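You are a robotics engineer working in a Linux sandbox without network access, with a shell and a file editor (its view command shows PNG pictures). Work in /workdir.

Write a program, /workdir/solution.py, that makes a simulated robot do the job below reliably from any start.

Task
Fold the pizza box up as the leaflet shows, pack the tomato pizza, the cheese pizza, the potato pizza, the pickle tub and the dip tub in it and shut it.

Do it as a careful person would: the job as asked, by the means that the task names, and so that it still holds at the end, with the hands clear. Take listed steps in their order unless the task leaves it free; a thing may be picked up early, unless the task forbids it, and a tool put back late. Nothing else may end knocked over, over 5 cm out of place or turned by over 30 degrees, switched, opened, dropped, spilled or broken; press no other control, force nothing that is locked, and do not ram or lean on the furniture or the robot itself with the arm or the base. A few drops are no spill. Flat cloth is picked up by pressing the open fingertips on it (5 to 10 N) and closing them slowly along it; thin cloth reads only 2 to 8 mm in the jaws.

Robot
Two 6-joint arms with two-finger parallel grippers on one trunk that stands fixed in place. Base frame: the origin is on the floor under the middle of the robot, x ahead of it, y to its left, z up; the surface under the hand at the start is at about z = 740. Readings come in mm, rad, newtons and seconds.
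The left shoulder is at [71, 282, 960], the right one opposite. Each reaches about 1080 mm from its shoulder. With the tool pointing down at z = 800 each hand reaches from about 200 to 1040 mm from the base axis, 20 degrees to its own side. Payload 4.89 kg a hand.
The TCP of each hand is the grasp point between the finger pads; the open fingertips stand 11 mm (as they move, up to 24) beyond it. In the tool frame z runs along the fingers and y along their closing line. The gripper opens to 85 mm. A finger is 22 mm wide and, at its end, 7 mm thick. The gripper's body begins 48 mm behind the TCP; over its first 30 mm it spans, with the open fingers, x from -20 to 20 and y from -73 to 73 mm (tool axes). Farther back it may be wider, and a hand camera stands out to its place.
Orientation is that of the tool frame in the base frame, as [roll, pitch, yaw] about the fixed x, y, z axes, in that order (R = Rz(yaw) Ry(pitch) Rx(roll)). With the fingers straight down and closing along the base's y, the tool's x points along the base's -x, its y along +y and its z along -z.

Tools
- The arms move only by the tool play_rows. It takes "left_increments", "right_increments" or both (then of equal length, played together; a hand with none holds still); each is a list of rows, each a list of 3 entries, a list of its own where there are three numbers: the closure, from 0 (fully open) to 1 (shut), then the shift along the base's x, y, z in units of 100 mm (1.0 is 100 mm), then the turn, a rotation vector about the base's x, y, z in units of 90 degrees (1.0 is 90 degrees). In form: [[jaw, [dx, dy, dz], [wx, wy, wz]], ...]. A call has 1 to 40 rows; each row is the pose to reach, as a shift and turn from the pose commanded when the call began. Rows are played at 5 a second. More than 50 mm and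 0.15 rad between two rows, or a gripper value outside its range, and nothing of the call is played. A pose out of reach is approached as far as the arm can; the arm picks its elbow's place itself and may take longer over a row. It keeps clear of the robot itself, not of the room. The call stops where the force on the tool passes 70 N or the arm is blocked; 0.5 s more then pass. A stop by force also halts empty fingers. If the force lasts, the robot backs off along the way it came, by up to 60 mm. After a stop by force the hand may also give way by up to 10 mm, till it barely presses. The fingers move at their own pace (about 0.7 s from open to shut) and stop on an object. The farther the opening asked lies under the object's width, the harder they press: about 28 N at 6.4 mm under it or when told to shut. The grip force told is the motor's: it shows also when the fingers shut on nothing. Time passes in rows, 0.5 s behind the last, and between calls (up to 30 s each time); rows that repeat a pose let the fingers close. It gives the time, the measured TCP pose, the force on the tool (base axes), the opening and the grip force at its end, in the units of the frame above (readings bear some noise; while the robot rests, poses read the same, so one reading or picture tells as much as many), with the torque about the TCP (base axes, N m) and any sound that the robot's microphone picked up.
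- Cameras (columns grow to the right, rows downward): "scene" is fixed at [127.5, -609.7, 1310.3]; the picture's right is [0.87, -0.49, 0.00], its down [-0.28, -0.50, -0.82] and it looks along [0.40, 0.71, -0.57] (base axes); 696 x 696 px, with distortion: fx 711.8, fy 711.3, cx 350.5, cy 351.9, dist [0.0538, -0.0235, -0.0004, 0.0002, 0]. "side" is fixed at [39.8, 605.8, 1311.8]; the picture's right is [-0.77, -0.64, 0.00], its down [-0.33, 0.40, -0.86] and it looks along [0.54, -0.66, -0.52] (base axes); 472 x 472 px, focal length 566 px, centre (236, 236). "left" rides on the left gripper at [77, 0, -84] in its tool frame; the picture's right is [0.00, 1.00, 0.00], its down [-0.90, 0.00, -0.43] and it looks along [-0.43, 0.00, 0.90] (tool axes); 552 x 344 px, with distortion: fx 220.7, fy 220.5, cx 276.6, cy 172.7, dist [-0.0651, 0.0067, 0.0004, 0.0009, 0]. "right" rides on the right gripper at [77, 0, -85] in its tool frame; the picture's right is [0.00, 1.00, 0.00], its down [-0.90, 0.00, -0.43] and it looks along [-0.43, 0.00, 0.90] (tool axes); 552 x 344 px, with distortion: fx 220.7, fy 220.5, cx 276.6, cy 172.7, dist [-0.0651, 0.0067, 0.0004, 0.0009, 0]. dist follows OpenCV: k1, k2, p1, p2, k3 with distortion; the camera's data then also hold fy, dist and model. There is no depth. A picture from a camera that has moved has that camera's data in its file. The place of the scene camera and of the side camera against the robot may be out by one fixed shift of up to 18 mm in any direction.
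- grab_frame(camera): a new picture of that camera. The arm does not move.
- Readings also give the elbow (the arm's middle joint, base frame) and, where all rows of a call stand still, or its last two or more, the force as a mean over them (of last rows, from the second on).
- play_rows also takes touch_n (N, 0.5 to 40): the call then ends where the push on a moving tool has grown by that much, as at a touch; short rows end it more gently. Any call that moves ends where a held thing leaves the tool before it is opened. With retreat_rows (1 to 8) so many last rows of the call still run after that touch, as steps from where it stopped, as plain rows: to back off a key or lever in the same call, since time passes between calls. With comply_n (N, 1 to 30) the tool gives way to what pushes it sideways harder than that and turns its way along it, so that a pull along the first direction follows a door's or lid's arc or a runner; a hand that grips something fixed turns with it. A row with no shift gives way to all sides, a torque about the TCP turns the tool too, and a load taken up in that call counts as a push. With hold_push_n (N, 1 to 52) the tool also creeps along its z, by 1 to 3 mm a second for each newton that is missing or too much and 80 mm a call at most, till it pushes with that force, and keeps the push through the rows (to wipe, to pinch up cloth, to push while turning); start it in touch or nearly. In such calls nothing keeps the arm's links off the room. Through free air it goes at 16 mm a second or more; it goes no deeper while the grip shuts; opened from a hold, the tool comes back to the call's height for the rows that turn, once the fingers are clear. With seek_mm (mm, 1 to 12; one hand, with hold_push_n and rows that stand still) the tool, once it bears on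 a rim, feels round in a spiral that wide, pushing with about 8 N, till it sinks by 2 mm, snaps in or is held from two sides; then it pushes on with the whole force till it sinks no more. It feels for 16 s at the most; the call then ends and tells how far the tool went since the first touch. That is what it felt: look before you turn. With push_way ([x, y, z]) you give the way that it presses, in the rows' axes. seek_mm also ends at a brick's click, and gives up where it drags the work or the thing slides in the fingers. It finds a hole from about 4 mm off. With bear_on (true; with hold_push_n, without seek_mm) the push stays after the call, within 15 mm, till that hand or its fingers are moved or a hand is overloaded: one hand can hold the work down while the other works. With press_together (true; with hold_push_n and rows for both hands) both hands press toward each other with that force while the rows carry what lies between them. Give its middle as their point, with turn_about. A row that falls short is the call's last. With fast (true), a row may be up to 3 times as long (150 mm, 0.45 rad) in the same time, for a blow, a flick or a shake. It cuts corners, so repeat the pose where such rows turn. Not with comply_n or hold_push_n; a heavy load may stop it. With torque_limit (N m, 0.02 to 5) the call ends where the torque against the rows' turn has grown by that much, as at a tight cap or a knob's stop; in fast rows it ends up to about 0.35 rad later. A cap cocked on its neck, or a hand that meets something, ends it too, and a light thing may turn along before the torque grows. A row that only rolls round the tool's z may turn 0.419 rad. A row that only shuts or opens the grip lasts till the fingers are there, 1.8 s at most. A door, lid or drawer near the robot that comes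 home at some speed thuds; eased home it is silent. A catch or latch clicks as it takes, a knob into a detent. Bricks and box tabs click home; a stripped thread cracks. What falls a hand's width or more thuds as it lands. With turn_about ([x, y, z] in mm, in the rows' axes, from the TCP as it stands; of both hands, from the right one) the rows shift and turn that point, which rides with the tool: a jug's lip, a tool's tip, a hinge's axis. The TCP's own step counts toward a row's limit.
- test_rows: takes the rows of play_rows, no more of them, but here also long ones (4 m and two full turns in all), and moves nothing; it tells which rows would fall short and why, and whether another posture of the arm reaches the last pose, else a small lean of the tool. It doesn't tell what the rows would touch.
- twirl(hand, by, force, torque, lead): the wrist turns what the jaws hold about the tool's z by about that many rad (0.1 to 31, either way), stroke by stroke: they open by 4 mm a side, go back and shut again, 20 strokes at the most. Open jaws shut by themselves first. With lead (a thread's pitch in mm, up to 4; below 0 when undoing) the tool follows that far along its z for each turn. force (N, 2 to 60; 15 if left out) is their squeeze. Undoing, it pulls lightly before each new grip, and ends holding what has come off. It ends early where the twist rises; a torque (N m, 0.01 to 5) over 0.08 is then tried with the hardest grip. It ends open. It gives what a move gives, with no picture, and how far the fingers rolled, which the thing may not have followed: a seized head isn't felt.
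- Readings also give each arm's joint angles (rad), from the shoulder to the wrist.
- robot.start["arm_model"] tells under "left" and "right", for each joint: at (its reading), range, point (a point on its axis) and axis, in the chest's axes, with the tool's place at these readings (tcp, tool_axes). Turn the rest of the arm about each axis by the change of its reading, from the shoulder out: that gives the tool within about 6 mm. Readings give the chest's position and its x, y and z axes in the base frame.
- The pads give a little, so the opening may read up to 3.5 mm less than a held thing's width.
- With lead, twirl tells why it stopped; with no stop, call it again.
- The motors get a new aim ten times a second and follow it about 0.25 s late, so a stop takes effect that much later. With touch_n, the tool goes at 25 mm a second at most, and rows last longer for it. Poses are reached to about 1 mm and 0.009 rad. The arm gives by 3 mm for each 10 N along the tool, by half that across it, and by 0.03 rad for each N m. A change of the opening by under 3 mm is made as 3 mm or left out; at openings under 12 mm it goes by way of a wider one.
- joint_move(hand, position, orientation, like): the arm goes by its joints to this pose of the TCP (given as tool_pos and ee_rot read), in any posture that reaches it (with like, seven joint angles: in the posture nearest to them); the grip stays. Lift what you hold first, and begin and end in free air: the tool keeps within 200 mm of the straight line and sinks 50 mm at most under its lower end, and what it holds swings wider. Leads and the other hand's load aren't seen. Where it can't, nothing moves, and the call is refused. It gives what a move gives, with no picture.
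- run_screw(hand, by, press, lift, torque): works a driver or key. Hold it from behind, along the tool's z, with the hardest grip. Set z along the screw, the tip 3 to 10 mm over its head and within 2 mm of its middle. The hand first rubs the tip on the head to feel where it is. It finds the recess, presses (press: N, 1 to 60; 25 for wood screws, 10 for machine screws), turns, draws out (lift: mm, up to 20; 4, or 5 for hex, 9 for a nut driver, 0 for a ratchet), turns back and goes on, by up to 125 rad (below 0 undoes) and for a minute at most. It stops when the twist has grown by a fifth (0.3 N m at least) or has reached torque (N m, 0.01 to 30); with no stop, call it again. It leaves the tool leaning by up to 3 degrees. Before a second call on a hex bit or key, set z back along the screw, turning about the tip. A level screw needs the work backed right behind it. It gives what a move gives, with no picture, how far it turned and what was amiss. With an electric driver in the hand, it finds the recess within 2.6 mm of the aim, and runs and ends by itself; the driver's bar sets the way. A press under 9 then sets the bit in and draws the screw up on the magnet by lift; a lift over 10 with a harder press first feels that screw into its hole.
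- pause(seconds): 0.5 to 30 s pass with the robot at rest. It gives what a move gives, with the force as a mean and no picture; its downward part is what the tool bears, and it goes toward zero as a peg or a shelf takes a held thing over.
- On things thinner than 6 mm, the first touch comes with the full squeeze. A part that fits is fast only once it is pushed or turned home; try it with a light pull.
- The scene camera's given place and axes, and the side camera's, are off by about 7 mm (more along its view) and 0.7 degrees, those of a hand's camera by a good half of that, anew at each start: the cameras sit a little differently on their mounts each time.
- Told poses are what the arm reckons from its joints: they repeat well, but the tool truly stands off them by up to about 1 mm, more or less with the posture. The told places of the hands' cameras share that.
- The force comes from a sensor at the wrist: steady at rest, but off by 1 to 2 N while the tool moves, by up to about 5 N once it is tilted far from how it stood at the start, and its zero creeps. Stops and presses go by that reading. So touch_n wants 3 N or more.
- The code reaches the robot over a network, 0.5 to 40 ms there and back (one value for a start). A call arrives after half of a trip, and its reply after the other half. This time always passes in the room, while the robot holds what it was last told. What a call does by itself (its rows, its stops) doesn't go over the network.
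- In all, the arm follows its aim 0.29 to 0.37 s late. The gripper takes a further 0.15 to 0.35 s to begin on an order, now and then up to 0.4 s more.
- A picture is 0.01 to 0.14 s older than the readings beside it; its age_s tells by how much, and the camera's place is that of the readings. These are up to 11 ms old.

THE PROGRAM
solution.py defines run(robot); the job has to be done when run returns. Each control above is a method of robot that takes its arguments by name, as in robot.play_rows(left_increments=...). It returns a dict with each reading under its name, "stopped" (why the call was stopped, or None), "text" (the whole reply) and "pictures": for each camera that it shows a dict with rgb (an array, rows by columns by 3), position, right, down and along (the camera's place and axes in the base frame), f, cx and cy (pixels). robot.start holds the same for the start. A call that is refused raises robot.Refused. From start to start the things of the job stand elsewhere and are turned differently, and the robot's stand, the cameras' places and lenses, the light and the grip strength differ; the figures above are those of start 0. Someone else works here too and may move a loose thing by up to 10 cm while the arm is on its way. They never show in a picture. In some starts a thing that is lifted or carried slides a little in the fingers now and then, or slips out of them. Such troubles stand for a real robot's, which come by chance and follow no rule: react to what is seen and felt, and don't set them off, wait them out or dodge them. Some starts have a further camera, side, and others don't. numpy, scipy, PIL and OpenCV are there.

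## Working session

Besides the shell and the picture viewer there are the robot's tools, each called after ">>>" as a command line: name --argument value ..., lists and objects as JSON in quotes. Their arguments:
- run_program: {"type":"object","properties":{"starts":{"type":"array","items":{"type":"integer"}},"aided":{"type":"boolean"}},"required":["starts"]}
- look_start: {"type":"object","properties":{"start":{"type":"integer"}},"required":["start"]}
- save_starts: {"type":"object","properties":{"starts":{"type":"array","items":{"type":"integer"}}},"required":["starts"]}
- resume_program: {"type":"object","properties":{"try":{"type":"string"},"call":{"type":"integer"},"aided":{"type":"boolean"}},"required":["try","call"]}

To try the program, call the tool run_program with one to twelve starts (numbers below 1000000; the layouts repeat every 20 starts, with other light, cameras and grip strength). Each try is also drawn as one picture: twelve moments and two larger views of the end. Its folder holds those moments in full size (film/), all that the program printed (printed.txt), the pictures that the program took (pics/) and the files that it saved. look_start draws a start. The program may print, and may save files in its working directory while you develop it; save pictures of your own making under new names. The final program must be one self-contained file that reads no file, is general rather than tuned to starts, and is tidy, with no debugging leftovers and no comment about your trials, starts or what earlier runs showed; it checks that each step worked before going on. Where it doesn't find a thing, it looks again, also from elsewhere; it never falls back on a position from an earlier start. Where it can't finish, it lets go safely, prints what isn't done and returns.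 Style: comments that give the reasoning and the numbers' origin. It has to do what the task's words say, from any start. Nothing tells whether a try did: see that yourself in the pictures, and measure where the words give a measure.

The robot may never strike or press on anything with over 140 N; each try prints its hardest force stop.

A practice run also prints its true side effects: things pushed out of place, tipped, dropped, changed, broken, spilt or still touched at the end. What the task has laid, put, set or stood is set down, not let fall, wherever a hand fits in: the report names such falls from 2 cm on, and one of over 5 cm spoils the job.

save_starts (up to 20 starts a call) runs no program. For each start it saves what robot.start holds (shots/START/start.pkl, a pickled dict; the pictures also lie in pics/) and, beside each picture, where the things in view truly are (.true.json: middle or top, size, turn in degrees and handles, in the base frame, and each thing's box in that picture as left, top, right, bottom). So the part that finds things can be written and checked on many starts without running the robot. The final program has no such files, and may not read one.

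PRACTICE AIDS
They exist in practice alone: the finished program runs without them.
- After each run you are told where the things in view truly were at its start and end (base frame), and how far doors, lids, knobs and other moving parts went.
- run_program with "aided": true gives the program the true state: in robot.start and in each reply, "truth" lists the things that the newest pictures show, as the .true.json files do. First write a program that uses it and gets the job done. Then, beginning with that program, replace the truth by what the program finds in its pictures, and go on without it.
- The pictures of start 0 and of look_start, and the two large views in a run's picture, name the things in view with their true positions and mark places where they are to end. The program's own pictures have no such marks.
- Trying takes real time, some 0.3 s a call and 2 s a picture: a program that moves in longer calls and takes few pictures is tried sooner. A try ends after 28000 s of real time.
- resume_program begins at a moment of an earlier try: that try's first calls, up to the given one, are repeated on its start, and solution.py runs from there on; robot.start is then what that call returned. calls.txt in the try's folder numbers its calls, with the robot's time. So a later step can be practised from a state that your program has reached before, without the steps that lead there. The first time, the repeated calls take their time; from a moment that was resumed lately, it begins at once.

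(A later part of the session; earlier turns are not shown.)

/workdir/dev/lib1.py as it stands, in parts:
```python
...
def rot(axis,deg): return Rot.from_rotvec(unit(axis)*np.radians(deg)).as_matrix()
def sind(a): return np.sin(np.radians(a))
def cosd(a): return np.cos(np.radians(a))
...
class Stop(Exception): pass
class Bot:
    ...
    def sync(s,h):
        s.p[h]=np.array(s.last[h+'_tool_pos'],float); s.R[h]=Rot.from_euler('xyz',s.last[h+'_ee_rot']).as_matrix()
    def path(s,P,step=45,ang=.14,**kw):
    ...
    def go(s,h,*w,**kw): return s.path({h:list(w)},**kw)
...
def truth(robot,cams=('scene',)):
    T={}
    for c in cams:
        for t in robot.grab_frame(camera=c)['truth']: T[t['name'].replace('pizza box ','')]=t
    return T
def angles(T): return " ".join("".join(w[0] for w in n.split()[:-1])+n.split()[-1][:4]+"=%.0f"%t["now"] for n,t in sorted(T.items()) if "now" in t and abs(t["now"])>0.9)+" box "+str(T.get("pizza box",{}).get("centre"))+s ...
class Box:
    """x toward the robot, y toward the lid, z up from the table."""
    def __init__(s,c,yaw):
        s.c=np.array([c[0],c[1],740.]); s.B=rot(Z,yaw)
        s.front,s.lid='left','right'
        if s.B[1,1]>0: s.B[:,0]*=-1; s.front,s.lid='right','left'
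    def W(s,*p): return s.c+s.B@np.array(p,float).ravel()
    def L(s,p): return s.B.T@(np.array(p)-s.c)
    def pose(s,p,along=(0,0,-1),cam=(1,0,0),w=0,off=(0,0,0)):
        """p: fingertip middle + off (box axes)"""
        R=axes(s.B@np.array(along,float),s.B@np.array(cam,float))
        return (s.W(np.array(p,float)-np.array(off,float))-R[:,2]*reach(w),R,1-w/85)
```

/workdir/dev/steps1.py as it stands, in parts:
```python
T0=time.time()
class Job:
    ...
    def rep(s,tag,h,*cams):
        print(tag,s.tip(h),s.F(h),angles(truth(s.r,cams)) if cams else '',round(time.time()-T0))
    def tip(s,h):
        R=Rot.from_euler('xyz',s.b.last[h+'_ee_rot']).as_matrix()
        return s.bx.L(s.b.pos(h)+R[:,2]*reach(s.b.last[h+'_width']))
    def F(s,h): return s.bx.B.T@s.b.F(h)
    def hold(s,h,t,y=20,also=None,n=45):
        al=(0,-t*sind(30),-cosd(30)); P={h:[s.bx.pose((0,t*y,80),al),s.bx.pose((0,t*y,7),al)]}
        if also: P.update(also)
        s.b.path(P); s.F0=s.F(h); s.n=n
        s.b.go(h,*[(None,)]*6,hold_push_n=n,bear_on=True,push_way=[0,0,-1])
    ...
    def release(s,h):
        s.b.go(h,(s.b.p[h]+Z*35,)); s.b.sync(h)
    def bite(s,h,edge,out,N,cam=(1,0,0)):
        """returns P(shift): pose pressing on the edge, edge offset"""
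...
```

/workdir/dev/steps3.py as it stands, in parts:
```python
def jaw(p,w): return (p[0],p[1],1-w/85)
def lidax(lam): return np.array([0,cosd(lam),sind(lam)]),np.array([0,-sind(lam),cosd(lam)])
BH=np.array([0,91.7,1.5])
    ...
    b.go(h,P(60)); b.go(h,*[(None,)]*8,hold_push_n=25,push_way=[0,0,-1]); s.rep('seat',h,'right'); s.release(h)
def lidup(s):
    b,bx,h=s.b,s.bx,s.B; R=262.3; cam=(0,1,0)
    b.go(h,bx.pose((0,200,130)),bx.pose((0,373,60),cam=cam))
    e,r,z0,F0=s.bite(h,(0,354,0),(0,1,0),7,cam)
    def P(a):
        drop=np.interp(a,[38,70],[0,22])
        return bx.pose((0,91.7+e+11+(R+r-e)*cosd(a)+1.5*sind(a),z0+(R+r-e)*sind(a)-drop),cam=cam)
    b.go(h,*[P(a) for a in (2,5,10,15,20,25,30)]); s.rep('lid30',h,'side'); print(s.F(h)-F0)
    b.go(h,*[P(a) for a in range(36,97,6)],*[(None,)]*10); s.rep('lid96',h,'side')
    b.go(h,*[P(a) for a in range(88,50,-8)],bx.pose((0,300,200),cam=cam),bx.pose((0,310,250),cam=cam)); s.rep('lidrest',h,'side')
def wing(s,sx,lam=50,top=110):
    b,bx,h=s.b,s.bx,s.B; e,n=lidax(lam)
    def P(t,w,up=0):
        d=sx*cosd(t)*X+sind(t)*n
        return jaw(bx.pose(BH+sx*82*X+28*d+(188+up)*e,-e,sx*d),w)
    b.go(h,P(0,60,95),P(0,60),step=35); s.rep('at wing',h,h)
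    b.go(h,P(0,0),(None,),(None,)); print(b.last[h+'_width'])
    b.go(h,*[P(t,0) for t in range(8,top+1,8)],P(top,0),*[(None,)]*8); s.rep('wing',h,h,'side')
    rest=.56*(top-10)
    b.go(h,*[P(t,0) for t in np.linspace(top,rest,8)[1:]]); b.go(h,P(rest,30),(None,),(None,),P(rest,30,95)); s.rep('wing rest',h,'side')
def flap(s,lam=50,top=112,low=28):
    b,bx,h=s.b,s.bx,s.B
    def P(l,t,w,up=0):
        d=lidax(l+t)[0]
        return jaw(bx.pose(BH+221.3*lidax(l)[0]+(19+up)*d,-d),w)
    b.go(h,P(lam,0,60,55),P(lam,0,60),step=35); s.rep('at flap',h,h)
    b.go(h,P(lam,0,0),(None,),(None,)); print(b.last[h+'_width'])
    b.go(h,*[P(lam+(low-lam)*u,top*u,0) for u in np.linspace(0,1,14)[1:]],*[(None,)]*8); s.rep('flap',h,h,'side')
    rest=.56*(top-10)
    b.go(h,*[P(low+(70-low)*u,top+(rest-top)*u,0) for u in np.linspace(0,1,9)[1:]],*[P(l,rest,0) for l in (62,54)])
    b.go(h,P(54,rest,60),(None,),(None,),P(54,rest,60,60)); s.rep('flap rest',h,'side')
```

>>> resume_program --try "027_start6" --call 77 --aided true

```text
start 6: the program ran to its end; ended at 219 s after 50 calls; force stops 0; side effects: pz box roll is still touched; picture: runs/028_start6/film.png
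truly, at the start (base frame, mm): pizza box middle [509.0, 21.0, 741.0], turned -170.0 degrees; tomato pizza middle [765.0, 108.0, 750.0], turned 124.0 degrees; pizza box inside top [510.0, 20.0, 743.0], turned -170.0 degrees; cheese pizza middle [728.0, -128.0, 750.0], turned 83.0 degrees; potato pizza middle [749.0, -263.0, 750.0], turned 123.0 degrees; pickle tub middle [718.0, -27.0, 750.0], turned 129.0 degrees; dip tub middle [611.0, -397.0, 750.0], turned 17.0 degrees; pizza box lid flap middle [566.0, -308.0, 741.0], turned to 0.0 degrees (shut 90.0, open 0.0); pizza box front wall middle [490.0, 136.0, 741.0], turned to -0.0 degrees (shut 90.0, open 0.0); pizza box left front ear middle [599.0, 156.0, 741.0], turned to -0.0 degrees (shut 90.0, open 0.0); small croquette middle [520.0, -515.0, 759.0], turned -90.0 degrees; pizza box wall top middle [485.0, 164.0, 741.0], turned to -0.0 degrees (shut 90.0, open 0.0); pizza box inner wall middle [480.0, 191.0, 741.0], turned to 0.0 degrees (shut 90.0, open 0.0); pizza box left side middle [619.0, 40.0, 741.0], turned to 0.0 degrees (shut 90.0, open 0.0); pizza box lid middle [548.0, -203.0, 741.0], turned to 0.0 degrees (shut 90.0, open 0.0); chicken bite middle [442.0, -510.0, 758.0], turned -90.0 degrees
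truly, at the end (base frame, mm): pizza box middle [507.0, 20.0, 742.0], turned -169.0 degrees; tomato pizza middle [765.0, 108.0, 750.0], turned 124.0 degrees; pizza box inside top [508.0, 18.0, 743.0], turned -169.0 degrees; cheese pizza middle [728.0, -128.0, 750.0], turned 83.0 degrees; potato pizza middle [749.0, -263.0, 750.0], turned 123.0 degrees; pickle tub middle [718.0, -27.0, 750.0], turned 129.0 degrees; dip tub middle [611.0, -397.0, 750.0], turned 17.0 degrees; pizza box inner wall middle [492.0, 103.0, 766.0], turned to 83.9 degrees (shut 90.0, open 0.0); pizza box wall top middle [491.0, 107.0, 790.0], turned to 95.2 degrees (shut 90.0, open 0.0); pizza box front wall middle [490.0, 110.0, 766.0], turned to 89.4 degrees (shut 90.0, open 0.0); pizza box left side middle [592.0, 36.0, 767.0], turned to 90.2 degrees (shut 90.0, open 0.0); pizza box right side middle [422.0, 4.0, 767.0], turned to 90.4 degrees (shut 90.0, open 0.0); pizza box left back ear middle [581.0, -57.0, 767.0], turned to 87.6 degrees (shut 90.0, open 0.0); pizza box right back ear middle [466.0, -78.0, 767.0], turned to 89.1 degrees (shut 90.0, open 0.0); pizza box back wall middle [528.0, -94.0, 742.0], turned to -1.2 degrees (shut 90.0, open 0.0); pizza box lid middle [549.0, -203.0, 741.0], turned to 0.9 degrees (shut 90.0, open 0.0)
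truly, parts that move: pizza box lid flap turns from 90 (shut) to 0 (open) degrees: 0 at the start, 0 to 0 on the way, -0 at the end; pizza box front wall turns from 90 (shut) to 0 (open) degrees: -0 at the start, -0 to 90.6 on the way, 89.4 at the end; pizza box left front ear turns from 90 (shut) to 0 (open) degrees: -0 at the start, -0 to 93.6 on the way, 89.6 at the end; pizza box wall top turns from 90 (shut) to 0 (open) degrees: -0 at the start, -0 to 98.1 on the way, 95.2 at the end; pizza box inner wall turns from 90 (shut) to 0 (open) degrees: 0 at the start, 0 to 105.5 on the way, 83.9 at the end; pizza box left side turns from 90 (shut) to 0 (open) degrees: 0 at the start, 0 to 90.5 on the way, 90.2 at the end; pizza box lid turns from 90 (shut) to 0 (open) degrees: 0 at the start, 0 to 0.9 on the way, 0.9 at the end; pizza box left back ear turns from 90 (shut) to 0 (open) degrees: 87.7 at the start, 87.6 to 87.7 on the way, 87.6 at the end
TXT ['heard: click, click']
seat [ -0.  -78.7  51.3] [ 4.8  0.7 23.9] fwall=90 iwall=89 lbear=88 lfear=90 lside=90 rbear=89 rfear=90 wtop=90 box [509.0, 23.0, 741.0]-169.0 42
SHORT left [  0.2   1.7 -10.3]
SHORT right [ -2.8  -4.8 -21.4]
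  load 3.8 0.0 n 8.4 fz 1.7 r 3.7 up -0.2
  load 3.8 0.0 n 8.2 fz 1.9 r 3.6 up -0.2
  load 3.8 0.0 n 8.2 fz 1.7 r 3.6 up -0.2
lid30 [  0.1 332.7 129.7] [ 0.1  0.5 -0.2] fwall=90 iwall=84 lbear=88 lfear=90 lside=90 rbear=89 rfear=90 rside=90 wtop=95 box [507.0, 19.0, 742.0]-169.0 94
[-0.2  0.4 -0.6]
lid96 [ -0.2  81.4 236.4] [-0.1  0.9 -0.1] fwall=90 iwall=84 lbear=88 lfear=90 lside=90 rbear=89 rfear=90 rside=90 wtop=95 box [507.0, 20.0, 742.0]-169.0 104
lidrest [ -0.7 309.8 249.1] [-0.6 -0.6  0.5] fwall=90 iwall=84 lbear=88 lfear=90 lside=90 rbear=89 rfear=90 rside=90 wtop=95 box [507.0, 20.0, 742.0]-169.0 112
at wing [109.1 215.5 149. ] [-1.9  1.3  0. ] fwall=90 iwall=84 lbear=88 lfear=90 lside=90 rbear=89 rfear=90 rside=90 wtop=95 box [507.0, 20.0, 742.0]-169.0 120
0.0
wing [ 71.3 192.  161.3] [-0.4  0.5 -0.4] fwall=90 iwall=84 lbear=88 lfear=90 lside=90 rbear=89 rfear=90 rside=90 wtop=95 box [507.0, 20.0, 742.0]-169.0 135
wing rest [ 96.9 255.9 232.9] [-0.5  0.5 -1.2] fwall=90 iwall=84 lbear=88 lfear=90 lside=90 rbear=89 rfear=90 rside=90 wtop=95 box [507.0, 20.0, 742.0]-169.0 144
at wing [-110.9  215.1  147.7] [-0.9  0.9 -1.3] fwall=89 iwall=84 lbear=88 lfear=90 lside=90 rbear=89 rfear=90 rside=90 wtop=95 box [507.0, 20.0, 742.0]-169.0 151
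0.0
wing [-72.9 192.2 161.5] [-1.8  1.1 -0.8] fwall=90 iwall=84 lbear=88 lfear=90 lside=90 rbear=89 rfear=90 rside=90 wtop=95 box [507.0, 20.0, 742.0]-169.0 167
wing rest [-98.6 255.9 233. ] [-0.8  1.2 -0.7] fwall=90 iwall=84 lbear=88 lfear=90 lside=90 rbear=89 rfear=90 rside=90 wtop=95 box [507.0, 20.0, 742.0]-169.0 178
at flap [ -1.2 249.4 188.9] [-1.1  0.9 -0.1] fwall=89 iwall=84 lbear=88 lfear=90 lside=90 rbear=89 rfear=90 rside=90 wtop=95 box [507.0, 20.0, 742.0]-169.0 184
0.0
flap [ -1.3 272.1 116.7] [ 0.6 -0.   1.3] fwall=89 iwall=84 lbear=88 lfear=90 lside=90 rbear=89 rfear=90 rside=90 wtop=95 box [507.0, 20.0, 742.0]-169.0 201
flap rest [ -0.6 190.9 258.6] [-0.4 -0.1 -1.1] fwall=89 iwall=84 lbear=88 lfear=90 lside=90 rbear=89 rfear=90 rside=90 wtop=95 box [507.0, 20.0, 742.0]-169.0 213
```

```bash
cd /workdir
sed -n 76,86p runs/028_start6/calls.txt | tr '\n' ';'
python - <<'E'
s=open('/workdir/dev/steps1.py').read()
s=s.replace("""    def hold(s,h,t,y=20,also=None,n=45):
        al=(0,-t*sind(30),-cosd(30))""","""    def hold(s,h,t,y=20,also=None,n=45,tilt=30):
        al=(0,-t*sind(tilt),-cosd(tilt))""")
open('/workdir/dev/steps1.py','w').write(s)
s=open('/workdir/dev/steps3.py').read()
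a=s.index("    e,r,z0,F0=s.bite(h,(0,354"); b=s.index("    b.go(h,*[P(a) for a in range(36,97,6)]")
s=s[:a]+"""    def P(a):
        drop=np.interp(a,[38,70],[0,22])
        return bx.pose((0,91.7+e+11+(R+r-e)*cosd(a)+1.5*sind(a),z0+(R+r-e)*sind(a)-drop),cam=cam)
    for N in (8,10,12):
        e,r,z0,F0=s.bite(h,(0,354,0),(0,1,0),N,cam)
        b.go(h,*[P(a) for a in (2,5,10,15,20,25,30)]); s.rep('lid30',h,'side'); print(s.F(h)-F0)
        if (s.F(h)-F0)[1]>2.5: break
        b.go(h,bx.pose((0,390,130),cam=cam))
    else: raise Stop('lid')
"""+s[b:]
open('/workdir/dev/steps3.py','w').write(s)
s=open('/workdir/dev/lib1.py').read()
s=s.replace("""if "now" in t and abs(t["now"])>0.9)""","""if "now" in t and abs(t["now"])>0.9 and not (QUIET and abs(t["now"]-90)<3 and any(q in n for q in ('side','ear','front','inner','top'))))""").replace("class Box:","QUIET=True\nclass Box:")
open('/workdir/dev/lib1.py','w').write(s)
E
cat dev/lib1.py dev/steps1.py dev/steps2.py dev/steps3.py > solution.py; cat >> solution.py <<'E'
def run(robot):
    T=truth(robot,('side',)); T['pizza box']['yaw']=-169.4
    j=s=Job(robot,T); b,bx,h=j.b,j.bx,j.A
    b.sync(j.B); j.release(j.B)
    b.path({j.A:[bx.pose((0,-100,110))],j.B:[bx.pose((0,130,120)),bx.pose((0,220,120))]})
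    j.hold(j.A,-1,y=-25,n=30,tilt=25)
    lidup(j); wing(j,1); wing(j,-1); flap(j)
E
```

```text
76 137.2 s grab_frame;77 139.7 s play_rows;78 139.7 s grab_frame;79 140.8 s play_rows;80 143.0 s play_rows;81 143.0 s grab_frame;82 143.9 s play_rows;83 144.7 s play_rows;84 148.7 s play_rows;85 150.5 s play_rows;86 152.4 s play_rows;
```

>>> resume_program --try "028_start6" --call 82 --aided true

```text
start 6: the program ran to its end; ended at 228 s after 52 calls; force stops 0; side effects: pz box is still touched; picture: runs/029_start6/film.png
truly, at the start (base frame, mm): pizza box middle [509.0, 21.0, 741.0], turned -170.0 degrees; tomato pizza middle [765.0, 108.0, 750.0], turned 124.0 degrees; pizza box inside top [510.0, 20.0, 743.0], turned -170.0 degrees; cheese pizza middle [728.0, -128.0, 750.0], turned 83.0 degrees; potato pizza middle [749.0, -263.0, 750.0], turned 123.0 degrees; pickle tub middle [718.0, -27.0, 750.0], turned 129.0 degrees; dip tub middle [611.0, -397.0, 750.0], turned 17.0 degrees; pizza box lid flap middle [566.0, -308.0, 741.0], turned to 0.0 degrees (shut 90.0, open 0.0); pizza box front wall middle [490.0, 136.0, 741.0], turned to -0.0 degrees (shut 90.0, open 0.0); pizza box left front ear middle [599.0, 156.0, 741.0], turned to -0.0 degrees (shut 90.0, open 0.0); small croquette middle [520.0, -515.0, 759.0], turned -90.0 degrees; pizza box wall top middle [485.0, 164.0, 741.0], turned to -0.0 degrees (shut 90.0, open 0.0); pizza box inner wall middle [480.0, 191.0, 741.0], turned to 0.0 degrees (shut 90.0, open 0.0); pizza box left side middle [619.0, 40.0, 741.0], turned to 0.0 degrees (shut 90.0, open 0.0); pizza box lid middle [548.0, -203.0, 741.0], turned to 0.0 degrees (shut 90.0, open 0.0); chicken bite middle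 [442.0, -510.0, 758.0], turned -90.0 degrees
truly, at the end (base frame, mm): pizza box middle [509.0, 19.0, 741.0], turned -169.0 degrees; tomato pizza middle [765.0, 108.0, 750.0], turned 124.0 degrees; pizza box inside top [509.0, 17.0, 743.0], turned -169.0 degrees; cheese pizza middle [728.0, -128.0, 750.0], turned 83.0 degrees; potato pizza middle [749.0, -263.0, 750.0], turned 123.0 degrees; pickle tub middle [718.0, -27.0, 750.0], turned 129.0 degrees; dip tub middle [611.0, -397.0, 750.0], turned 17.0 degrees; pizza box left side middle [594.0, 35.0, 766.0], turned to 90.2 degrees (shut 90.0, open 0.0); pizza box right side middle [424.0, 3.0, 766.0], turned to 90.4 degrees (shut 90.0, open 0.0); pizza box inner wall middle [493.0, 102.0, 766.0], turned to 89.2 degrees (shut 90.0, open 0.0); pizza box left back ear middle [583.0, -58.0, 766.0], turned to 87.6 degrees (shut 90.0, open 0.0); pizza box right back ear middle [467.0, -79.0, 766.0], turned to 89.1 degrees (shut 90.0, open 0.0); pizza box wall top middle [492.0, 106.0, 791.0], turned to 89.9 degrees (shut 90.0, open 0.0); pizza box front wall middle [492.0, 109.0, 766.0], turned to 89.4 degrees (shut 90.0, open 0.0); pizza box back wall middle [530.0, -95.0, 741.0], turned to 0.1 degrees (shut 90.0, open 0.0); pizza box lid middle [550.0, -201.0, 765.0], turned to 15.9 degrees (shut 90.0, open 0.0)
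truly, parts that move: pizza box lid flap turns from 90 (shut) to 0 (open) degrees: 0 at the start, 0 to 2.4 on the way, 1.2 at the end; pizza box front wall turns from 90 (shut) to 0 (open) degrees: -0 at the start, -0 to 90.3 on the way, 89.4 at the end; pizza box left front ear turns from 90 (shut) to 0 (open) degrees: -0 at the start, -0 to 89.6 on the way, 89.6 at the end; pizza box wall top turns from 90 (shut) to 0 (open) degrees: -0 at the start, -0 to 90 on the way, 89.9 at the end; pizza box inner wall turns from 90 (shut) to 0 (open) degrees: 0 at the start, 0 to 99.2 on the way, 89.2 at the end; pizza box left side turns from 90 (shut) to 0 (open) degrees: 0 at the start, 0 to 90.3 on the way, 90.2 at the end; pizza box lid turns from 90 (shut) to 0 (open) degrees: 0 at the start, -0.1 to 20.4 on the way, 15.9 at the end; pizza box back wall turns from 90 (shut) to 0 (open) degrees: 0.6 at the start, 0.1 to 13.1 on the way, 0.1 at the end
SHORT right [ -2.8  -4.8 -21.5]
  load 4.0 0.2 n 8.3 fz 0.4 r 4.1 up 0.2
lid30 [ -1.2 331.6 129.4] [ 0.8  0.6 -0.1]  box [508.0, 19.0, 741.0]-169.0 60
[ 1.1 -0.5  0.1]
  load 4.0 0.1 n 9.2 fz 1.5 r 4.1 up -0.2
lid30 [  0.  332.  129.2] [-0.9  4.4  1.1] bwall=13 lid=20 lflap=2 box [508.0, 19.0, 741.0]-169.0 85
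[-0.8  3.4  1.6]
lid96 [ -0.2  81.  234.5] [-0.4  1.   0.3]  box [508.0, 19.0, 741.0]-169.0 96
lidrest [ -0.3 310.2 249.6] [-1.1 -0.2 -0.7]  box [508.0, 19.0, 741.0]-169.0 101
at wing [110.4 215.9 149.3] [-2.   1.5 -0.4]  box [508.0, 19.0, 741.0]-169.0 109
0.0
wing [ 72.7 192.2 161.8] [-1.1  0.6 -1. ]  box [508.0, 19.0, 741.0]-169.0 123
wing rest [ 97.6 255.9 233.5] [-1.   0.5 -0.6]  box [508.0, 19.0, 741.0]-169.0 134
at wing [-110.4  216.1  148.8] [-1.5  1.3  0. ]  box [509.0, 19.0, 741.0]-169.0 140
0.0
wing [-72.3 192.8 161.6] [-1.4  0.5 -0.2]  box [509.0, 19.0, 741.0]-169.0 157
wing rest [-97.4 256.4 233.7] [ 0.   0.8 -0.4] lid=16 box [509.0, 19.0, 741.0]-169.0 166
at flap [ -0.2 249.7 189.2] [-1.7  1.3 -0.5]  box [509.0, 19.0, 741.0]-169.0 171
0.0
flap [ -0.  272.8 116.7] [ 0.7 -0.2  2. ] lflap=1 box [509.0, 19.0, 741.0]-169.0 189
flap rest [  0.1 191.8 258.6] [-0.1 -0.2 -0.1] lid=16 box [509.0, 19.0, 741.0]-169.0 201
```

```bash
cd /workdir
python - <<'E'
s=open('/workdir/dev/steps3.py').read()
a=s.index("def lidup"); b=s.index("def wing")
s=s[:a]+'''def clamp(s,also):
    b,bx,h=s.b,s.bx,s.A
    P=lambda z,w: jaw(bx.pose((0,-88.2,z)),w)
    b.path({h:[P(90,45),P(20,45)],**also}); b.go(h,P(20,0),(None,),(None,)); print(b.last[h+'_width'])
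def lidup(s):
    b,bx,h=s.b,s.bx,s.B
    def P(a,back=0):
        lean=np.interp(a,[19,60],[35,15]); u,n=lidax(90-lean)
        if a+lean<90: tip=BH+262.3*lidax(a)[0]-30*u-15.5*n
        else: tip=BH+232*lidax(a)[0]-6*u-14.5*n
        return bx.pose(tip+back*Y,-u)
    def tilt(t):
        Rx=rot(X,t); E=np.array([0,-93.1,0]); return bx.pose(E+Rx@(np.array([0,-88.2,20])-E)+Z*t/8,Rx@-Z)
    clamp(s,{h:[bx.pose((0,260,150)),P(19,45)]})
    b.go(s.A,*[tilt(t) for t in (3,6,9,12)]); s.rep('tilted',s.A,'scene')
    b.go(h,P(17),step=15)
    b.path({s.A:[tilt(t) for t in (9,6,3,0)],h:[P(a) for a in (17,18,19,20)]}); s.rep('flat',h,'scene')
    b.go(h,*[P(a) for a in range(28,101,8)],*[(None,)]*10); s.rep('lid100',h,'scene',s.A)
    b.go(h,*[P(a) for a in range(92,35,-8)]); s.rep('lidrest',h,'scene',s.A)
    b.go(h,P(36,40),(P(36,40)[0]+Z*110,))
'''+s[b:]
s=s.replace("s.rep('at wing',h,h)","s.rep('at wing',h,h,s.A)").replace("s.rep('wing',h,h,'side')","s.rep('wing',h,h,s.A)").replace("s.rep('wing rest',h,'side')","s.rep('wing rest',h,h,s.A)").replace("s.rep('flap',h,h,'side')","s.rep('flap',h,h,s.A)").replace("s.rep('flap rest',h,'side')","s.rep('flap rest',h,h,s.A,'scene')")
s=s.replace("print(b.last[h+'_width'])\n    b.go(h,*[P(t,0)","print(b.last[h+'_width'])\n    if b.last[h+'_width']<.3: raise Stop('no wing')\n    b.go(h,*[P(t,0)")
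open('/workdir/dev/steps3.py','w').write(s)
E
cat dev/lib1.py dev/steps1.py dev/steps2.py dev/steps3.py > solution.py; cat >> solution.py <<'E'
def run(robot):
    T=truth(robot,('side',)); T['pizza box']['yaw']=-169.4
    j=s=Job(robot,T); b,bx,h=j.b,j.bx,j.A
    b.sync(j.B); j.release(j.B)
    lidup(j); wing(j,1); wing(j,-1); flap(j)
E
```

```text
(no output)
```

>>> resume_program --try "028_start6" --call 82 --aided true

```text
start 6: the program crashed; ended at 169 s after 20 calls; force stops 0; side effects: pz box front is still touched; pz box inner is still touched; picture: runs/030_start6/film.png
truly, at the start (base frame, mm): pizza box middle [509.0, 21.0, 741.0], turned -170.0 degrees; tomato pizza middle [765.0, 108.0, 750.0], turned 124.0 degrees; pizza box inside top [510.0, 20.0, 743.0], turned -170.0 degrees; cheese pizza middle [728.0, -128.0, 750.0], turned 83.0 degrees; potato pizza middle [749.0, -263.0, 750.0], turned 123.0 degrees; pickle tub middle [718.0, -27.0, 750.0], turned 129.0 degrees; dip tub middle [611.0, -397.0, 750.0], turned 17.0 degrees; pizza box lid flap middle [566.0, -308.0, 741.0], turned to 0.0 degrees (shut 90.0, open 0.0); pizza box front wall middle [490.0, 136.0, 741.0], turned to -0.0 degrees (shut 90.0, open 0.0); pizza box left front ear middle [599.0, 156.0, 741.0], turned to -0.0 degrees (shut 90.0, open 0.0); small croquette middle [520.0, -515.0, 759.0], turned -90.0 degrees; pizza box wall top middle [485.0, 164.0, 741.0], turned to -0.0 degrees (shut 90.0, open 0.0); pizza box inner wall middle [480.0, 191.0, 741.0], turned to 0.0 degrees (shut 90.0, open 0.0); pizza box left side middle [619.0, 40.0, 741.0], turned to 0.0 degrees (shut 90.0, open 0.0); pizza box lid middle [548.0, -203.0, 741.0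], turned to 0.0 degrees (shut 90.0, open 0.0); chicken bite middle [442.0, -510.0, 758.0], turned -90.0 degrees
truly, at the end (base frame, mm): pizza box middle [506.0, 22.0, 742.0], turned -169.0 degrees; tomato pizza middle [765.0, 108.0, 750.0], turned 124.0 degrees; pizza box inside top [507.0, 20.0, 743.0], turned -169.0 degrees; cheese pizza middle [728.0, -128.0, 750.0], turned 83.0 degrees; potato pizza middle [749.0, -263.0, 750.0], turned 123.0 degrees; pickle tub middle [718.0, -27.0, 750.0], turned 129.0 degrees; dip tub middle [611.0, -397.0, 750.0], turned 17.0 degrees; pizza box wall top middle [490.0, 109.0, 791.0], turned to 90.2 degrees (shut 90.0, open 0.0); pizza box inner wall middle [490.0, 106.0, 767.0], turned to 90.4 degrees (shut 90.0, open 0.0); pizza box front wall middle [489.0, 112.0, 767.0], turned to 89.5 degrees (shut 90.0, open 0.0); pizza box right front ear middle [434.0, 98.0, 766.0], turned to 89.6 degrees (shut 90.0, open 0.0); pizza box right lid wing middle [445.0, -199.0, 821.0], turned to 0.0 degrees (shut 90.0, open 0.0); pizza box left side middle [591.0, 38.0, 766.0], turned to 90.3 degrees (shut 90.0, open 0.0); pizza box lid flap middle [560.0, -261.0, 883.0], turned to 1.4 degrees (shut 90.0, open 0.0); pizza box right side middle [421.0, 6.0, 766.0], turned to 90.5 degrees (shut 90.0, open 0.0); pizza box lid middle [544.0, -177.0, 819.0], turned to 3.2 degrees (shut 90.0, open 0.0)
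truly, parts that move: pizza box lid flap turns from 90 (shut) to 0 (open) degrees: 0 at the start, 0 to 2 on the way, 1.4 at the end; pizza box front wall turns from 90 (shut) to 0 (open) degrees: -0 at the start, -0 to 90.4 on the way, 89.5 at the end; pizza box left front ear turns from 90 (shut) to 0 (open) degrees: -0 at the start, -0 to -0 on the way, -0 at the end; pizza box wall top turns from 90 (shut) to 0 (open) degrees: -0 at the start, -0 to 90.3 on the way, 90.2 at the end; pizza box inner wall turns from 90 (shut) to 0 (open) degrees: 0 at the start, 0 to 90.4 on the way, 90.4 at the end; pizza box left side turns from 90 (shut) to 0 (open) degrees: 0 at the start, 0 to 90.3 on the way, 90.3 at the end; pizza box lid turns from 90 (shut) to 0 (open) degrees: 0 at the start, -1.3 to 14.1 on the way, 3.2 at the end; pizza box back wall turns from 90 (shut) to 0 (open) degrees: 0.5 at the start, 0 to 0.5 on the way, 0 at the end
SHORT right [ -2.1  -4.6 -21. ]
9.8
tilted [  0.4 -92.2  23. ] [ 0.6  0.9 -0.6] lid=-1 box [506.0, 24.0, 762.0]-170.0 21
flat [  0.1 333.8  58. ] [-0.4  1.4 -1.3] lid=10 lflap=1 box [507.0, 22.0, 744.0]-169.0 30
lid100 [  0.3  63.8 220.7] [-0.5  1.1 -0.7] lid=14 lflap=2 box [507.0, 22.0, 742.0]-169.0 44
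lidrest [  1.  303.9 122.1] [-0.6  0.8 -0.2] lid=3 lflap=1 box [507.0, 22.0, 742.0]-169.0 52
at wing [110.6 215.1 150.1] [-1.2  1.1 -0.8] lid=3 lflap=1 box [506.0, 22.0, 742.0]-169.0 62
0.0
Traceback (most recent call last):
  File "solution.py", line 238, in run
    lidup(j); wing(j,1); wing(j,-1); flap(j)
              ~~~~^^^^^
  File "solution.py", line 219, in wing
    if b.last[h+'_width']<.3: raise Stop('no wing')
                              ^^^^^^^^^^^^^^^^^^^^^
<run_path>.Stop: no wing
```

View /workdir/runs/030_start6/film.png

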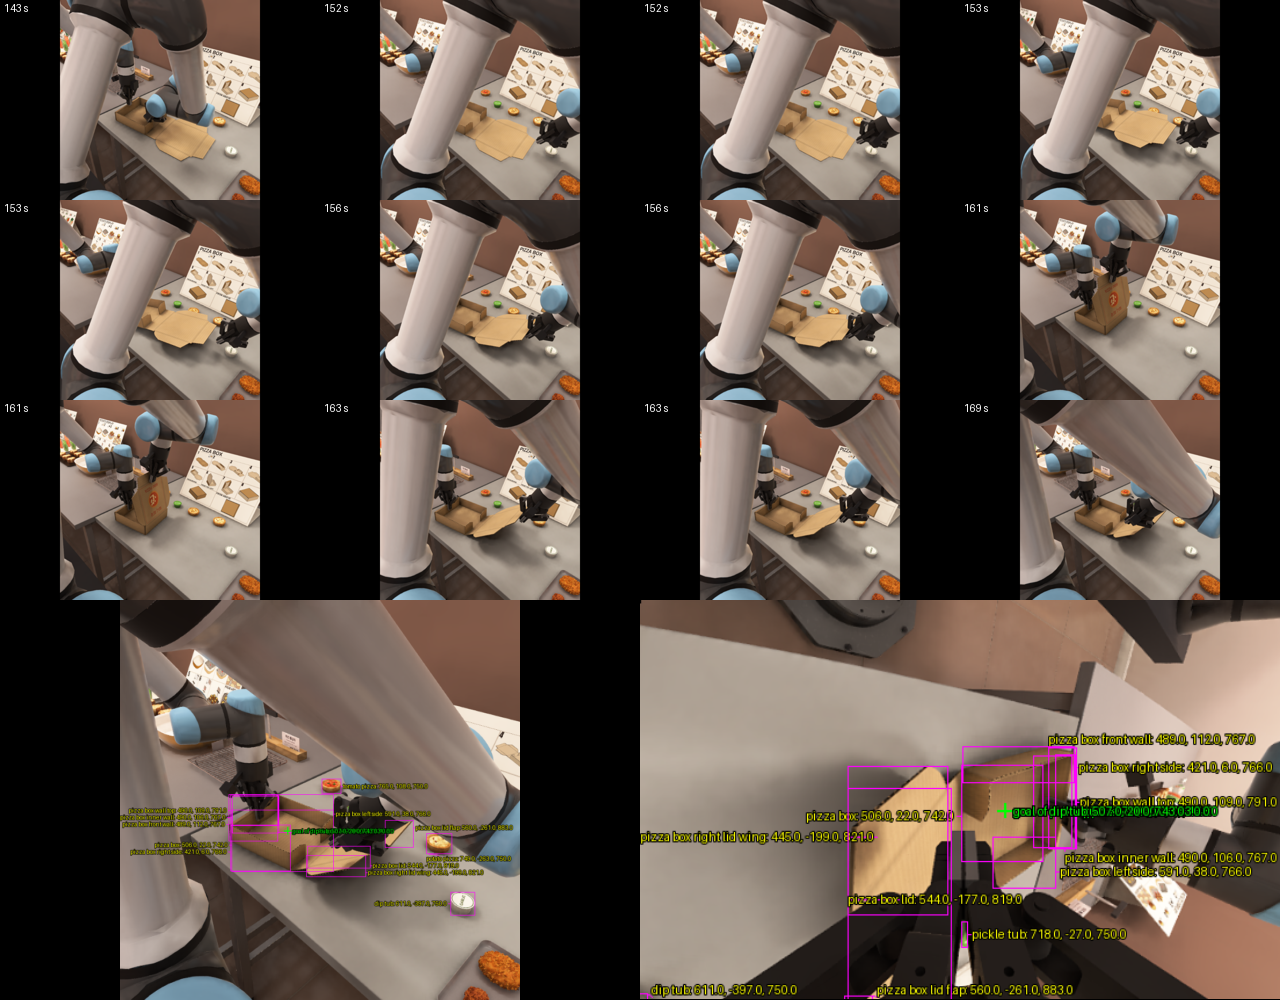

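```bash
cd /workdir
sed -n 83,103p runs/030_start6/calls.txt | tr '\n' ';'
python - <<'E'
s=open('/workdir/dev/steps1.py').read()
s=s.replace("""        print(tag,s.tip(h),s.F(h),angles(truth(s.r,cams)) if cams else '',round(time.time()-T0))""","""        T=truth(s.r,cams); ex=''
        if 'lid' in T:
            p=s.bx.L(T['lid']['centre'])-(0,91.7,1.5); a=np.radians(T['lid']['now']); ex='back~%.0f'%np.degrees(np.arctan2(p[2],p[1])-np.arctan2(86.4*np.sin(a),49+86.4*np.cos(a)))
        print(tag,s.tip(h),s.F(h),angles(T) if cams else '',ex,round(time.time()-T0))""")
open('/workdir/dev/steps1.py','w').write(s)
s=open('/workdir/dev/steps3.py').read()
a=s.index("def wing")
s=s[:a]+'''def wing(s,sx,low=37,lam=58,top=110):
    b,bx,h=s.b,s.bx,s.B; e,n=lidax(lam)
    def P(t,w,up=0,l=lam):
        d=sx*cosd(t)*X+sind(t)*n; dl=sx*cosd(t)*X+sind(t)*lidax(l)[1]
        return jaw(bx.pose(BH+sx*82*X+28*dl+186*lidax(l)[0]+up*lidax(l)[0],-e,sx*d),w)
    b.go(h,P(0,80,100,low),P(0,80,0,low),step=35); s.rep('at wing',h,h)
    b.go(h,P(0,70,0,(low+lam)/2),P(0,50),P(0,0),(None,),(None,)); print(b.last[h+'_width'])
    if b.last[h+'_width']<.3: raise Stop('no wing')
    b.go(h,*[P(t,0) for t in range(8,top+1,8)],P(top,0),*[(None,)]*8); s.rep('wing',h,h,s.A)
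    rest=.56*(top-10)
    b.go(h,*[P(t,0) for t in np.linspace(top,rest,8)[1:]]); b.go(h,P(rest,25),(None,),P(rest,25,0,low+5),P(rest,25,100,low+5)); s.rep('wing rest',h,h,s.A)
def flap(s,low=37,lam=30,top=112):
    b,bx,h=s.b,s.bx,s.B
    def P(l,t,w,up=0,lead=0):
        d=lidax(l+t)[0]
        return jaw(bx.pose(BH+221.3*lidax(l)[0]+(19+up)*d,-lidax(l+t+lead)[0]),w)
    b.go(h,P(low,0,80,55,15),P(low,0,80,0,15),step=35); s.rep('at flap',h,h)
    b.go(h,P(low,0,0,0,15),(None,),(None,)); print(b.last[h+'_width'])
    if b.last[h+'_width']<.3: raise Stop('no flap')
    b.go(h,*[P(low+(lam-low)*u,top*u,0) for u in np.linspace(.2,1,12)],*[(None,)]*8); s.rep('flap',h,h,s.A)
    rest=.56*(top-10)
    b.go(h,*[P(lam+(low-lam)*u,top+(rest-top)*u,0) for u in np.linspace(0,1,7)[1:]])
    b.go(h,P(low,rest,40),(None,),(None,),P(low,rest,40,60)); s.rep('flap rest',h,h,s.A,'scene')
'''
open('/workdir/dev/steps3.py','w').write(s)
E
cat dev/lib1.py dev/steps1.py dev/steps2.py dev/steps3.py > solution.py; cat >> solution.py <<'E'
def run(robot):
    T={'pizza box':{'centre':[507,22],'yaw':-169.4}}
    j=s=Job(robot,T); b,bx,h=j.b,j.bx,j.A; b.j[j.A]=1
    s.rep('rest',j.B,j.A,'scene')
    wing(j,1); wing(j,-1); flap(j)
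E
```

```text
83 143.9 s grab_frame;84 144.8 s play_rows;85 149.7 s play_rows;86 151.8 s play_rows;87 153.2 s play_rows;88 153.2 s grab_frame;89 154.5 s play_rows;90 156.0 s play_rows;91 156.0 s grab_frame;92 160.7 s play_rows;93 160.7 s grab_frame;94 160.7 s grab_frame;95 163.0 s play_rows;96 163.0 s grab_frame;97 163.0 s grab_frame;98 164.5 s play_rows;99 166.5 s play_rows;100 166.5 s grab_frame;101 166.5 s grab_frame;102 168.6 s play_rows;
```

>>> resume_program --try "030_start6" --call 98 --aided true

```text
start 6: the program ran to its end; ended at 208 s after 33 calls; force stops 0; side effects: pz box front is still touched; pz box inner is still touched; picture: runs/031_start6/film.png
truly, at the start (base frame, mm): pizza box middle [509.0, 21.0, 741.0], turned -170.0 degrees; tomato pizza middle [765.0, 108.0, 750.0], turned 124.0 degrees; pizza box inside top [510.0, 20.0, 743.0], turned -170.0 degrees; cheese pizza middle [728.0, -128.0, 750.0], turned 83.0 degrees; potato pizza middle [749.0, -263.0, 750.0], turned 123.0 degrees; pickle tub middle [718.0, -27.0, 750.0], turned 129.0 degrees; dip tub middle [611.0, -397.0, 750.0], turned 17.0 degrees; pizza box lid flap middle [566.0, -308.0, 741.0], turned to 0.0 degrees (shut 90.0, open 0.0); pizza box front wall middle [490.0, 136.0, 741.0], turned to -0.0 degrees (shut 90.0, open 0.0); pizza box left front ear middle [599.0, 156.0, 741.0], turned to -0.0 degrees (shut 90.0, open 0.0); small croquette middle [520.0, -515.0, 759.0], turned -90.0 degrees; pizza box wall top middle [485.0, 164.0, 741.0], turned to -0.0 degrees (shut 90.0, open 0.0); pizza box inner wall middle [480.0, 191.0, 741.0], turned to 0.0 degrees (shut 90.0, open 0.0); pizza box left side middle [619.0, 40.0, 741.0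], turned to 0.0 degrees (shut 90.0, open 0.0); pizza box lid middle [548.0, -203.0, 741.0], turned to 0.0 degrees (shut 90.0, open 0.0); chicken bite middle [442.0, -510.0, 758.0], turned -90.0 degrees
truly, at the end (base frame, mm): pizza box middle [506.0, 22.0, 742.0], turned -169.0 degrees; tomato pizza middle [765.0, 108.0, 750.0], turned 124.0 degrees; pizza box inside top [507.0, 20.0, 743.0], turned -169.0 degrees; cheese pizza middle [728.0, -128.0, 750.0], turned 83.0 degrees; potato pizza middle [749.0, -263.0, 750.0], turned 123.0 degrees; pickle tub middle [718.0, -27.0, 750.0], turned 129.0 degrees; dip tub middle [611.0, -397.0, 750.0], turned 17.0 degrees; pizza box wall top middle [490.0, 109.0, 791.0], turned to 90.2 degrees (shut 90.0, open 0.0); pizza box inner wall middle [490.0, 106.0, 767.0], turned to 90.4 degrees (shut 90.0, open 0.0); pizza box front wall middle [489.0, 112.0, 767.0], turned to 89.5 degrees (shut 90.0, open 0.0); pizza box left front ear middle [546.0, 119.0, 766.0], turned to 89.6 degrees (shut 90.0, open 0.0); pizza box right front ear middle [434.0, 98.0, 766.0], turned to 89.6 degrees (shut 90.0, open 0.0); pizza box lid flap middle [557.0, -243.0, 892.0], turned to 57.2 degrees (shut 90.0, open 0.0); pizza box left side middle [591.0, 38.0, 766.0], turned to 90.3 degrees (shut 90.0, open 0.0); pizza box right side middle [421.0, 6.0, 766.0], turned to 90.4 degrees (shut 90.0, open 0.0); pizza box lid middle [544.0, -177.0, 820.0], turned to 3.3 degrees (shut 90.0, open 0.0)
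truly, parts that move: pizza box lid flap turns from 90 (shut) to 0 (open) degrees: 0 at the start, -7.1 to 111 on the way, 57.2 at the end; pizza box front wall turns from 90 (shut) to 0 (open) degrees: -0 at the start, -0 to 90.4 on the way, 89.5 at the end; pizza box left front ear turns from 90 (shut) to 0 (open) degrees: -0 at the start, -0 to 89.6 on the way, 89.6 at the end; pizza box wall top turns from 90 (shut) to 0 (open) degrees: -0 at the start, -0 to 90.3 on the way, 90.2 at the end; pizza box inner wall turns from 90 (shut) to 0 (open) degrees: 0 at the start, 0 to 90.4 on the way, 90.4 at the end; pizza box left side turns from 90 (shut) to 0 (open) degrees: 0 at the start, 0 to 90.3 on the way, 90.3 at the end; pizza box lid turns from 90 (shut) to 0 (open) degrees: 0 at the start, -1.3 to 14.1 on the way, 3.3 at the end; pizza box back wall turns from 90 (shut) to 0 (open) degrees: 0.5 at the start, 0 to 0.5 on the way, 0 at the end
rest [ -1.7 342.8 232.5] [-1.2  0.2 -1.4] lflap=1 box [507.0, 22.0, 742.0]-169.0  41
at wing [110.1 246.  123.4] [-0.5  1.2 -0.6] lid=3 lflap=1 box [506.0, 22.0, 742.0]-169.0 back~33 46
2.7
wing [ 72.3 168.8 172.9] [1.4 2.4 0.9] lid=3 lflap=-6 rlwing=109 box [506.0, 22.0, 742.0]-169.0 back~55 65
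wing rest [ 97.3 289.2 209.9] [-1.4  0.6 -0.7] lflap=-1 rlwing=56 box [506.0, 22.0, 742.0]-169.0  78
at wing [-110.1  246.4  123.2] [-0.9  0.8  0.1] lflap=-1 box [506.0, 22.0, 742.0]-169.0  84
2.7
wing [-72.5 168.8 173.3] [-2.4  1.8 -0.8] llwing=109 lid=3 lflap=-7 box [506.0, 22.0, 742.0]-169.0 back~55 108
wing rest [-97.3 289.6 210. ] [-1.4  0.9 -1. ] llwing=56 lflap=-1 box [506.0, 22.0, 742.0]-169.0  124
at flap [  0.1 291.5 155.5] [-1.4  1.  -0.2] lid=3 lflap=-1 rlwing=56 box [506.0, 22.0, 742.0]-169.0 back~34 133
3.1
flap [ -0.  268.9 123.7] [0.5 0.2 2.2] llwing=56 lid=4 lflap=111 rlwing=56 box [506.0, 22.0, 742.0]-169.0 back~27 159
flap rest [  0.3 263.1 214.6] [-0.5  0.6 -0.7] lid=3 lflap=57 box [506.0, 22.0, 742.0]-169.0 back~33 178
```

```bash
cd /workdir
tail -6 runs/031_start6/calls.txt | tr '\n' ';'
cat > dev/steps4.py <<'E'
def lidpt(be,ga,l,n):
    e,nn=lidax(be+ga); return BH+49*lidax(be)[0]+l*e+n*nn
def squeeze(s):
    b,bx,A,B=s.b,s.bx,s.A,s.B
    def P(sx,p,x):
        al=np.array([-sx*sind(20),0,-cosd(20)]); out=np.array([sx*cosd(20),0,-sind(20)])
        return bx.pose(p+sx*x*X+11*out,al)
    both=lambda pts: {A:[P(-1,*q) for q in pts],B:[P(1,*q) for q in pts]}
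    p0=lidpt(33,3,129,18)
    b.go(A,jaw(bx.pose((0,-88.2,20)),45),(None,),(None,),jaw(bx.pose((0,-88.2,130)),45))
    b.path({B:[bx.pose((60,280,260)),P(1,p0+Z*90,125)],A:[bx.pose((-110,50,200)),P(-1,p0+Z*90,125)]})
    b.path(both([(p0,122)])); b.path(both([(p0,100),(p0,80.5)]),step=8); s.rep('squeezed',A,A,B)
    for path in (((42,4),(51,5),(60,7),(68,10),(75,14)),((81,19),(86,25),(89,32)),((90,40),(90,48),(90,56),(90,63),(90,70))):
        b.path(both([(lidpt(be,ga,129,19),80.5) for be,ga in path]),step=15); s.rep('at %d %d'%path[-1],A,A,B); print(s.F(B))
    p=lidpt(90,70,129,19)
    b.path(both([(p,95),(p+Z*10,110),(p+Z*90,130)]),step=15); s.rep('let go',A,A,B,'side')
E
cat dev/lib1.py dev/steps1.py dev/steps2.py dev/steps3.py dev/steps4.py > solution.py; cat >> solution.py <<'E'
def run(robot):
    T={'pizza box':{'centre':[506.5,22],'yaw':-169.4}}
    j=s=Job(robot,T); b,bx,h=j.b,j.bx,j.A; b.j[j.A]=1
    squeeze(j)
E
```

```text
126 203.8 s grab_frame;127 205.7 s play_rows;128 207.9 s play_rows;129 207.9 s grab_frame;130 207.9 s grab_frame;131 207.9 s grab_frame;
```

>>> resume_program --try "031_start6" --call 128 --aided true

```text
start 6: the program crashed; ended at 212 s after 2 calls; force stops 0; side effects: none; picture: runs/032_start6/film.png
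truly, at the start (base frame, mm): pizza box middle [509.0, 21.0, 741.0], turned -170.0 degrees; tomato pizza middle [765.0, 108.0, 750.0], turned 124.0 degrees; pizza box inside top [510.0, 20.0, 743.0], turned -170.0 degrees; cheese pizza middle [728.0, -128.0, 750.0], turned 83.0 degrees; potato pizza middle [749.0, -263.0, 750.0], turned 123.0 degrees; pickle tub middle [718.0, -27.0, 750.0], turned 129.0 degrees; dip tub middle [611.0, -397.0, 750.0], turned 17.0 degrees; pizza box lid flap middle [566.0, -308.0, 741.0], turned to 0.0 degrees (shut 90.0, open 0.0); pizza box front wall middle [490.0, 136.0, 741.0], turned to -0.0 degrees (shut 90.0, open 0.0); pizza box left front ear middle [599.0, 156.0, 741.0], turned to -0.0 degrees (shut 90.0, open 0.0); small croquette middle [520.0, -515.0, 759.0], turned -90.0 degrees; pizza box wall top middle [485.0, 164.0, 741.0], turned to -0.0 degrees (shut 90.0, open 0.0); pizza box inner wall middle [480.0, 191.0, 741.0], turned to 0.0 degrees (shut 90.0, open 0.0); pizza box left side middle [619.0, 40.0, 741.0], turned to 0.0 degrees (shut 90.0, open 0.0); pizza box lid middle [548.0, -203.0, 741.0], turned to 0.0 degrees (shut 90.0, open 0.0); chicken bite middle [442.0, -510.0, 758.0], turned -90.0 degrees
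truly, at the end (base frame, mm): pizza box middle [506.0, 22.0, 741.0], turned -169.0 degrees; tomato pizza middle [765.0, 108.0, 750.0], turned 124.0 degrees; pizza box inside top [506.0, 21.0, 743.0], turned -169.0 degrees; cheese pizza middle [728.0, -128.0, 750.0], turned 83.0 degrees; potato pizza middle [749.0, -263.0, 750.0], turned 123.0 degrees; pickle tub middle [718.0, -27.0, 750.0], turned 129.0 degrees; dip tub middle [611.0, -397.0, 750.0], turned 17.0 degrees; pizza box left lid wing middle [634.0, -152.0, 835.0], turned to 55.8 degrees (shut 90.0, open 0.0); pizza box right lid wing middle [452.0, -187.0, 835.0], turned to 56.5 degrees (shut 90.0, open 0.0); pizza box lid flap middle [557.0, -243.0, 892.0], turned to 57.2 degrees (shut 90.0, open 0.0); pizza box lid middle [544.0, -176.0, 820.0], turned to 3.3 degrees (shut 90.0, open 0.0); pizza box left back ear middle [581.0, -55.0, 766.0], turned to 87.6 degrees (shut 90.0, open 0.0); pizza box right back ear middle [465.0, -76.0, 766.0], turned to 89.2 degrees (shut 90.0, open 0.0); pizza box back wall middle [527.0, -88.0, 755.0], turned to 33.4 degrees (shut 90.0, open 0.0); leaflet middle [918.0, -161.0, 873.0], turned -90.0 degrees; pizza box left side middle [591.0, 38.0, 766.0], turned to 90.2 degrees (shut 90.0, open 0.0)
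truly, parts that move: pizza box lid flap turns from 90 (shut) to 0 (open) degrees: 0 at the start, -7.1 to 111 on the way, 57.2 at the end; pizza box front wall turns from 90 (shut) to 0 (open) degrees: -0 at the start, -0 to 89.6 on the way, 89.4 at the end; pizza box left front ear turns from 90 (shut) to 0 (open) degrees: -0 at the start, -0 to -0 on the way, -0 at the end; pizza box wall top turns from 90 (shut) to 0 (open) degrees: -0 at the start, -0 to 90.2 on the way, 89.3 at the end; pizza box inner wall turns from 90 (shut) to 0 (open) degrees: 0 at the start, 0 to 90.4 on the way, 89.8 at the end; pizza box left side turns from 90 (shut) to 0 (open) degrees: 0 at the start, 0 to 90.3 on the way, 90.2 at the end; pizza box lid turns from 90 (shut) to 0 (open) degrees: 0 at the start, 0 to 5 on the way, 3.3 at the end; pizza box right front ear turns from 90 (shut) to 0 (open) degrees: 89.6 at the start, 89.6 to 89.6 on the way, 89.6 at the end
TXT ['left hand out of reach, approached as far as the arm can: row 9 (row 9: joint 3 at its end (1 is at the shoulder); short by 30.0 mm and 0.052 rad)']
Traceback (most recent call last):
  File "solution.py", line 257, in run
    squeeze(j)
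    ~~~~~~~^^^
  File "solution.py", line 248, in squeeze
    b.path({B:[bx.pose((60,280,260)),P(1,p0+Z*90,125)],A:[bx.pose((-110,50,200)),P(-1,p0+Z*90,125)]})
    ~~~~~~^^^^^^^^^^^^^^^^^^^^^^^^^^^^^^^^^^^^^^^^^^^^^^^^^^^^^^^^^^^^^^^^^^^^^^^^^^^^^^^^^^^^^^^^^^^
  File "solution.py", line 41, in path
    if any('out of reach' in l for l in ex): raise Stop(ex)
                                             ^^^^^^^^^^^^^^
<run_path>.Stop: ['left hand out of reach, approached as far as the arm can: row 9 (row 9: joint 3 at its end (1 is at the shoulder); short by 30.0 mm and 0.052 rad)']
```

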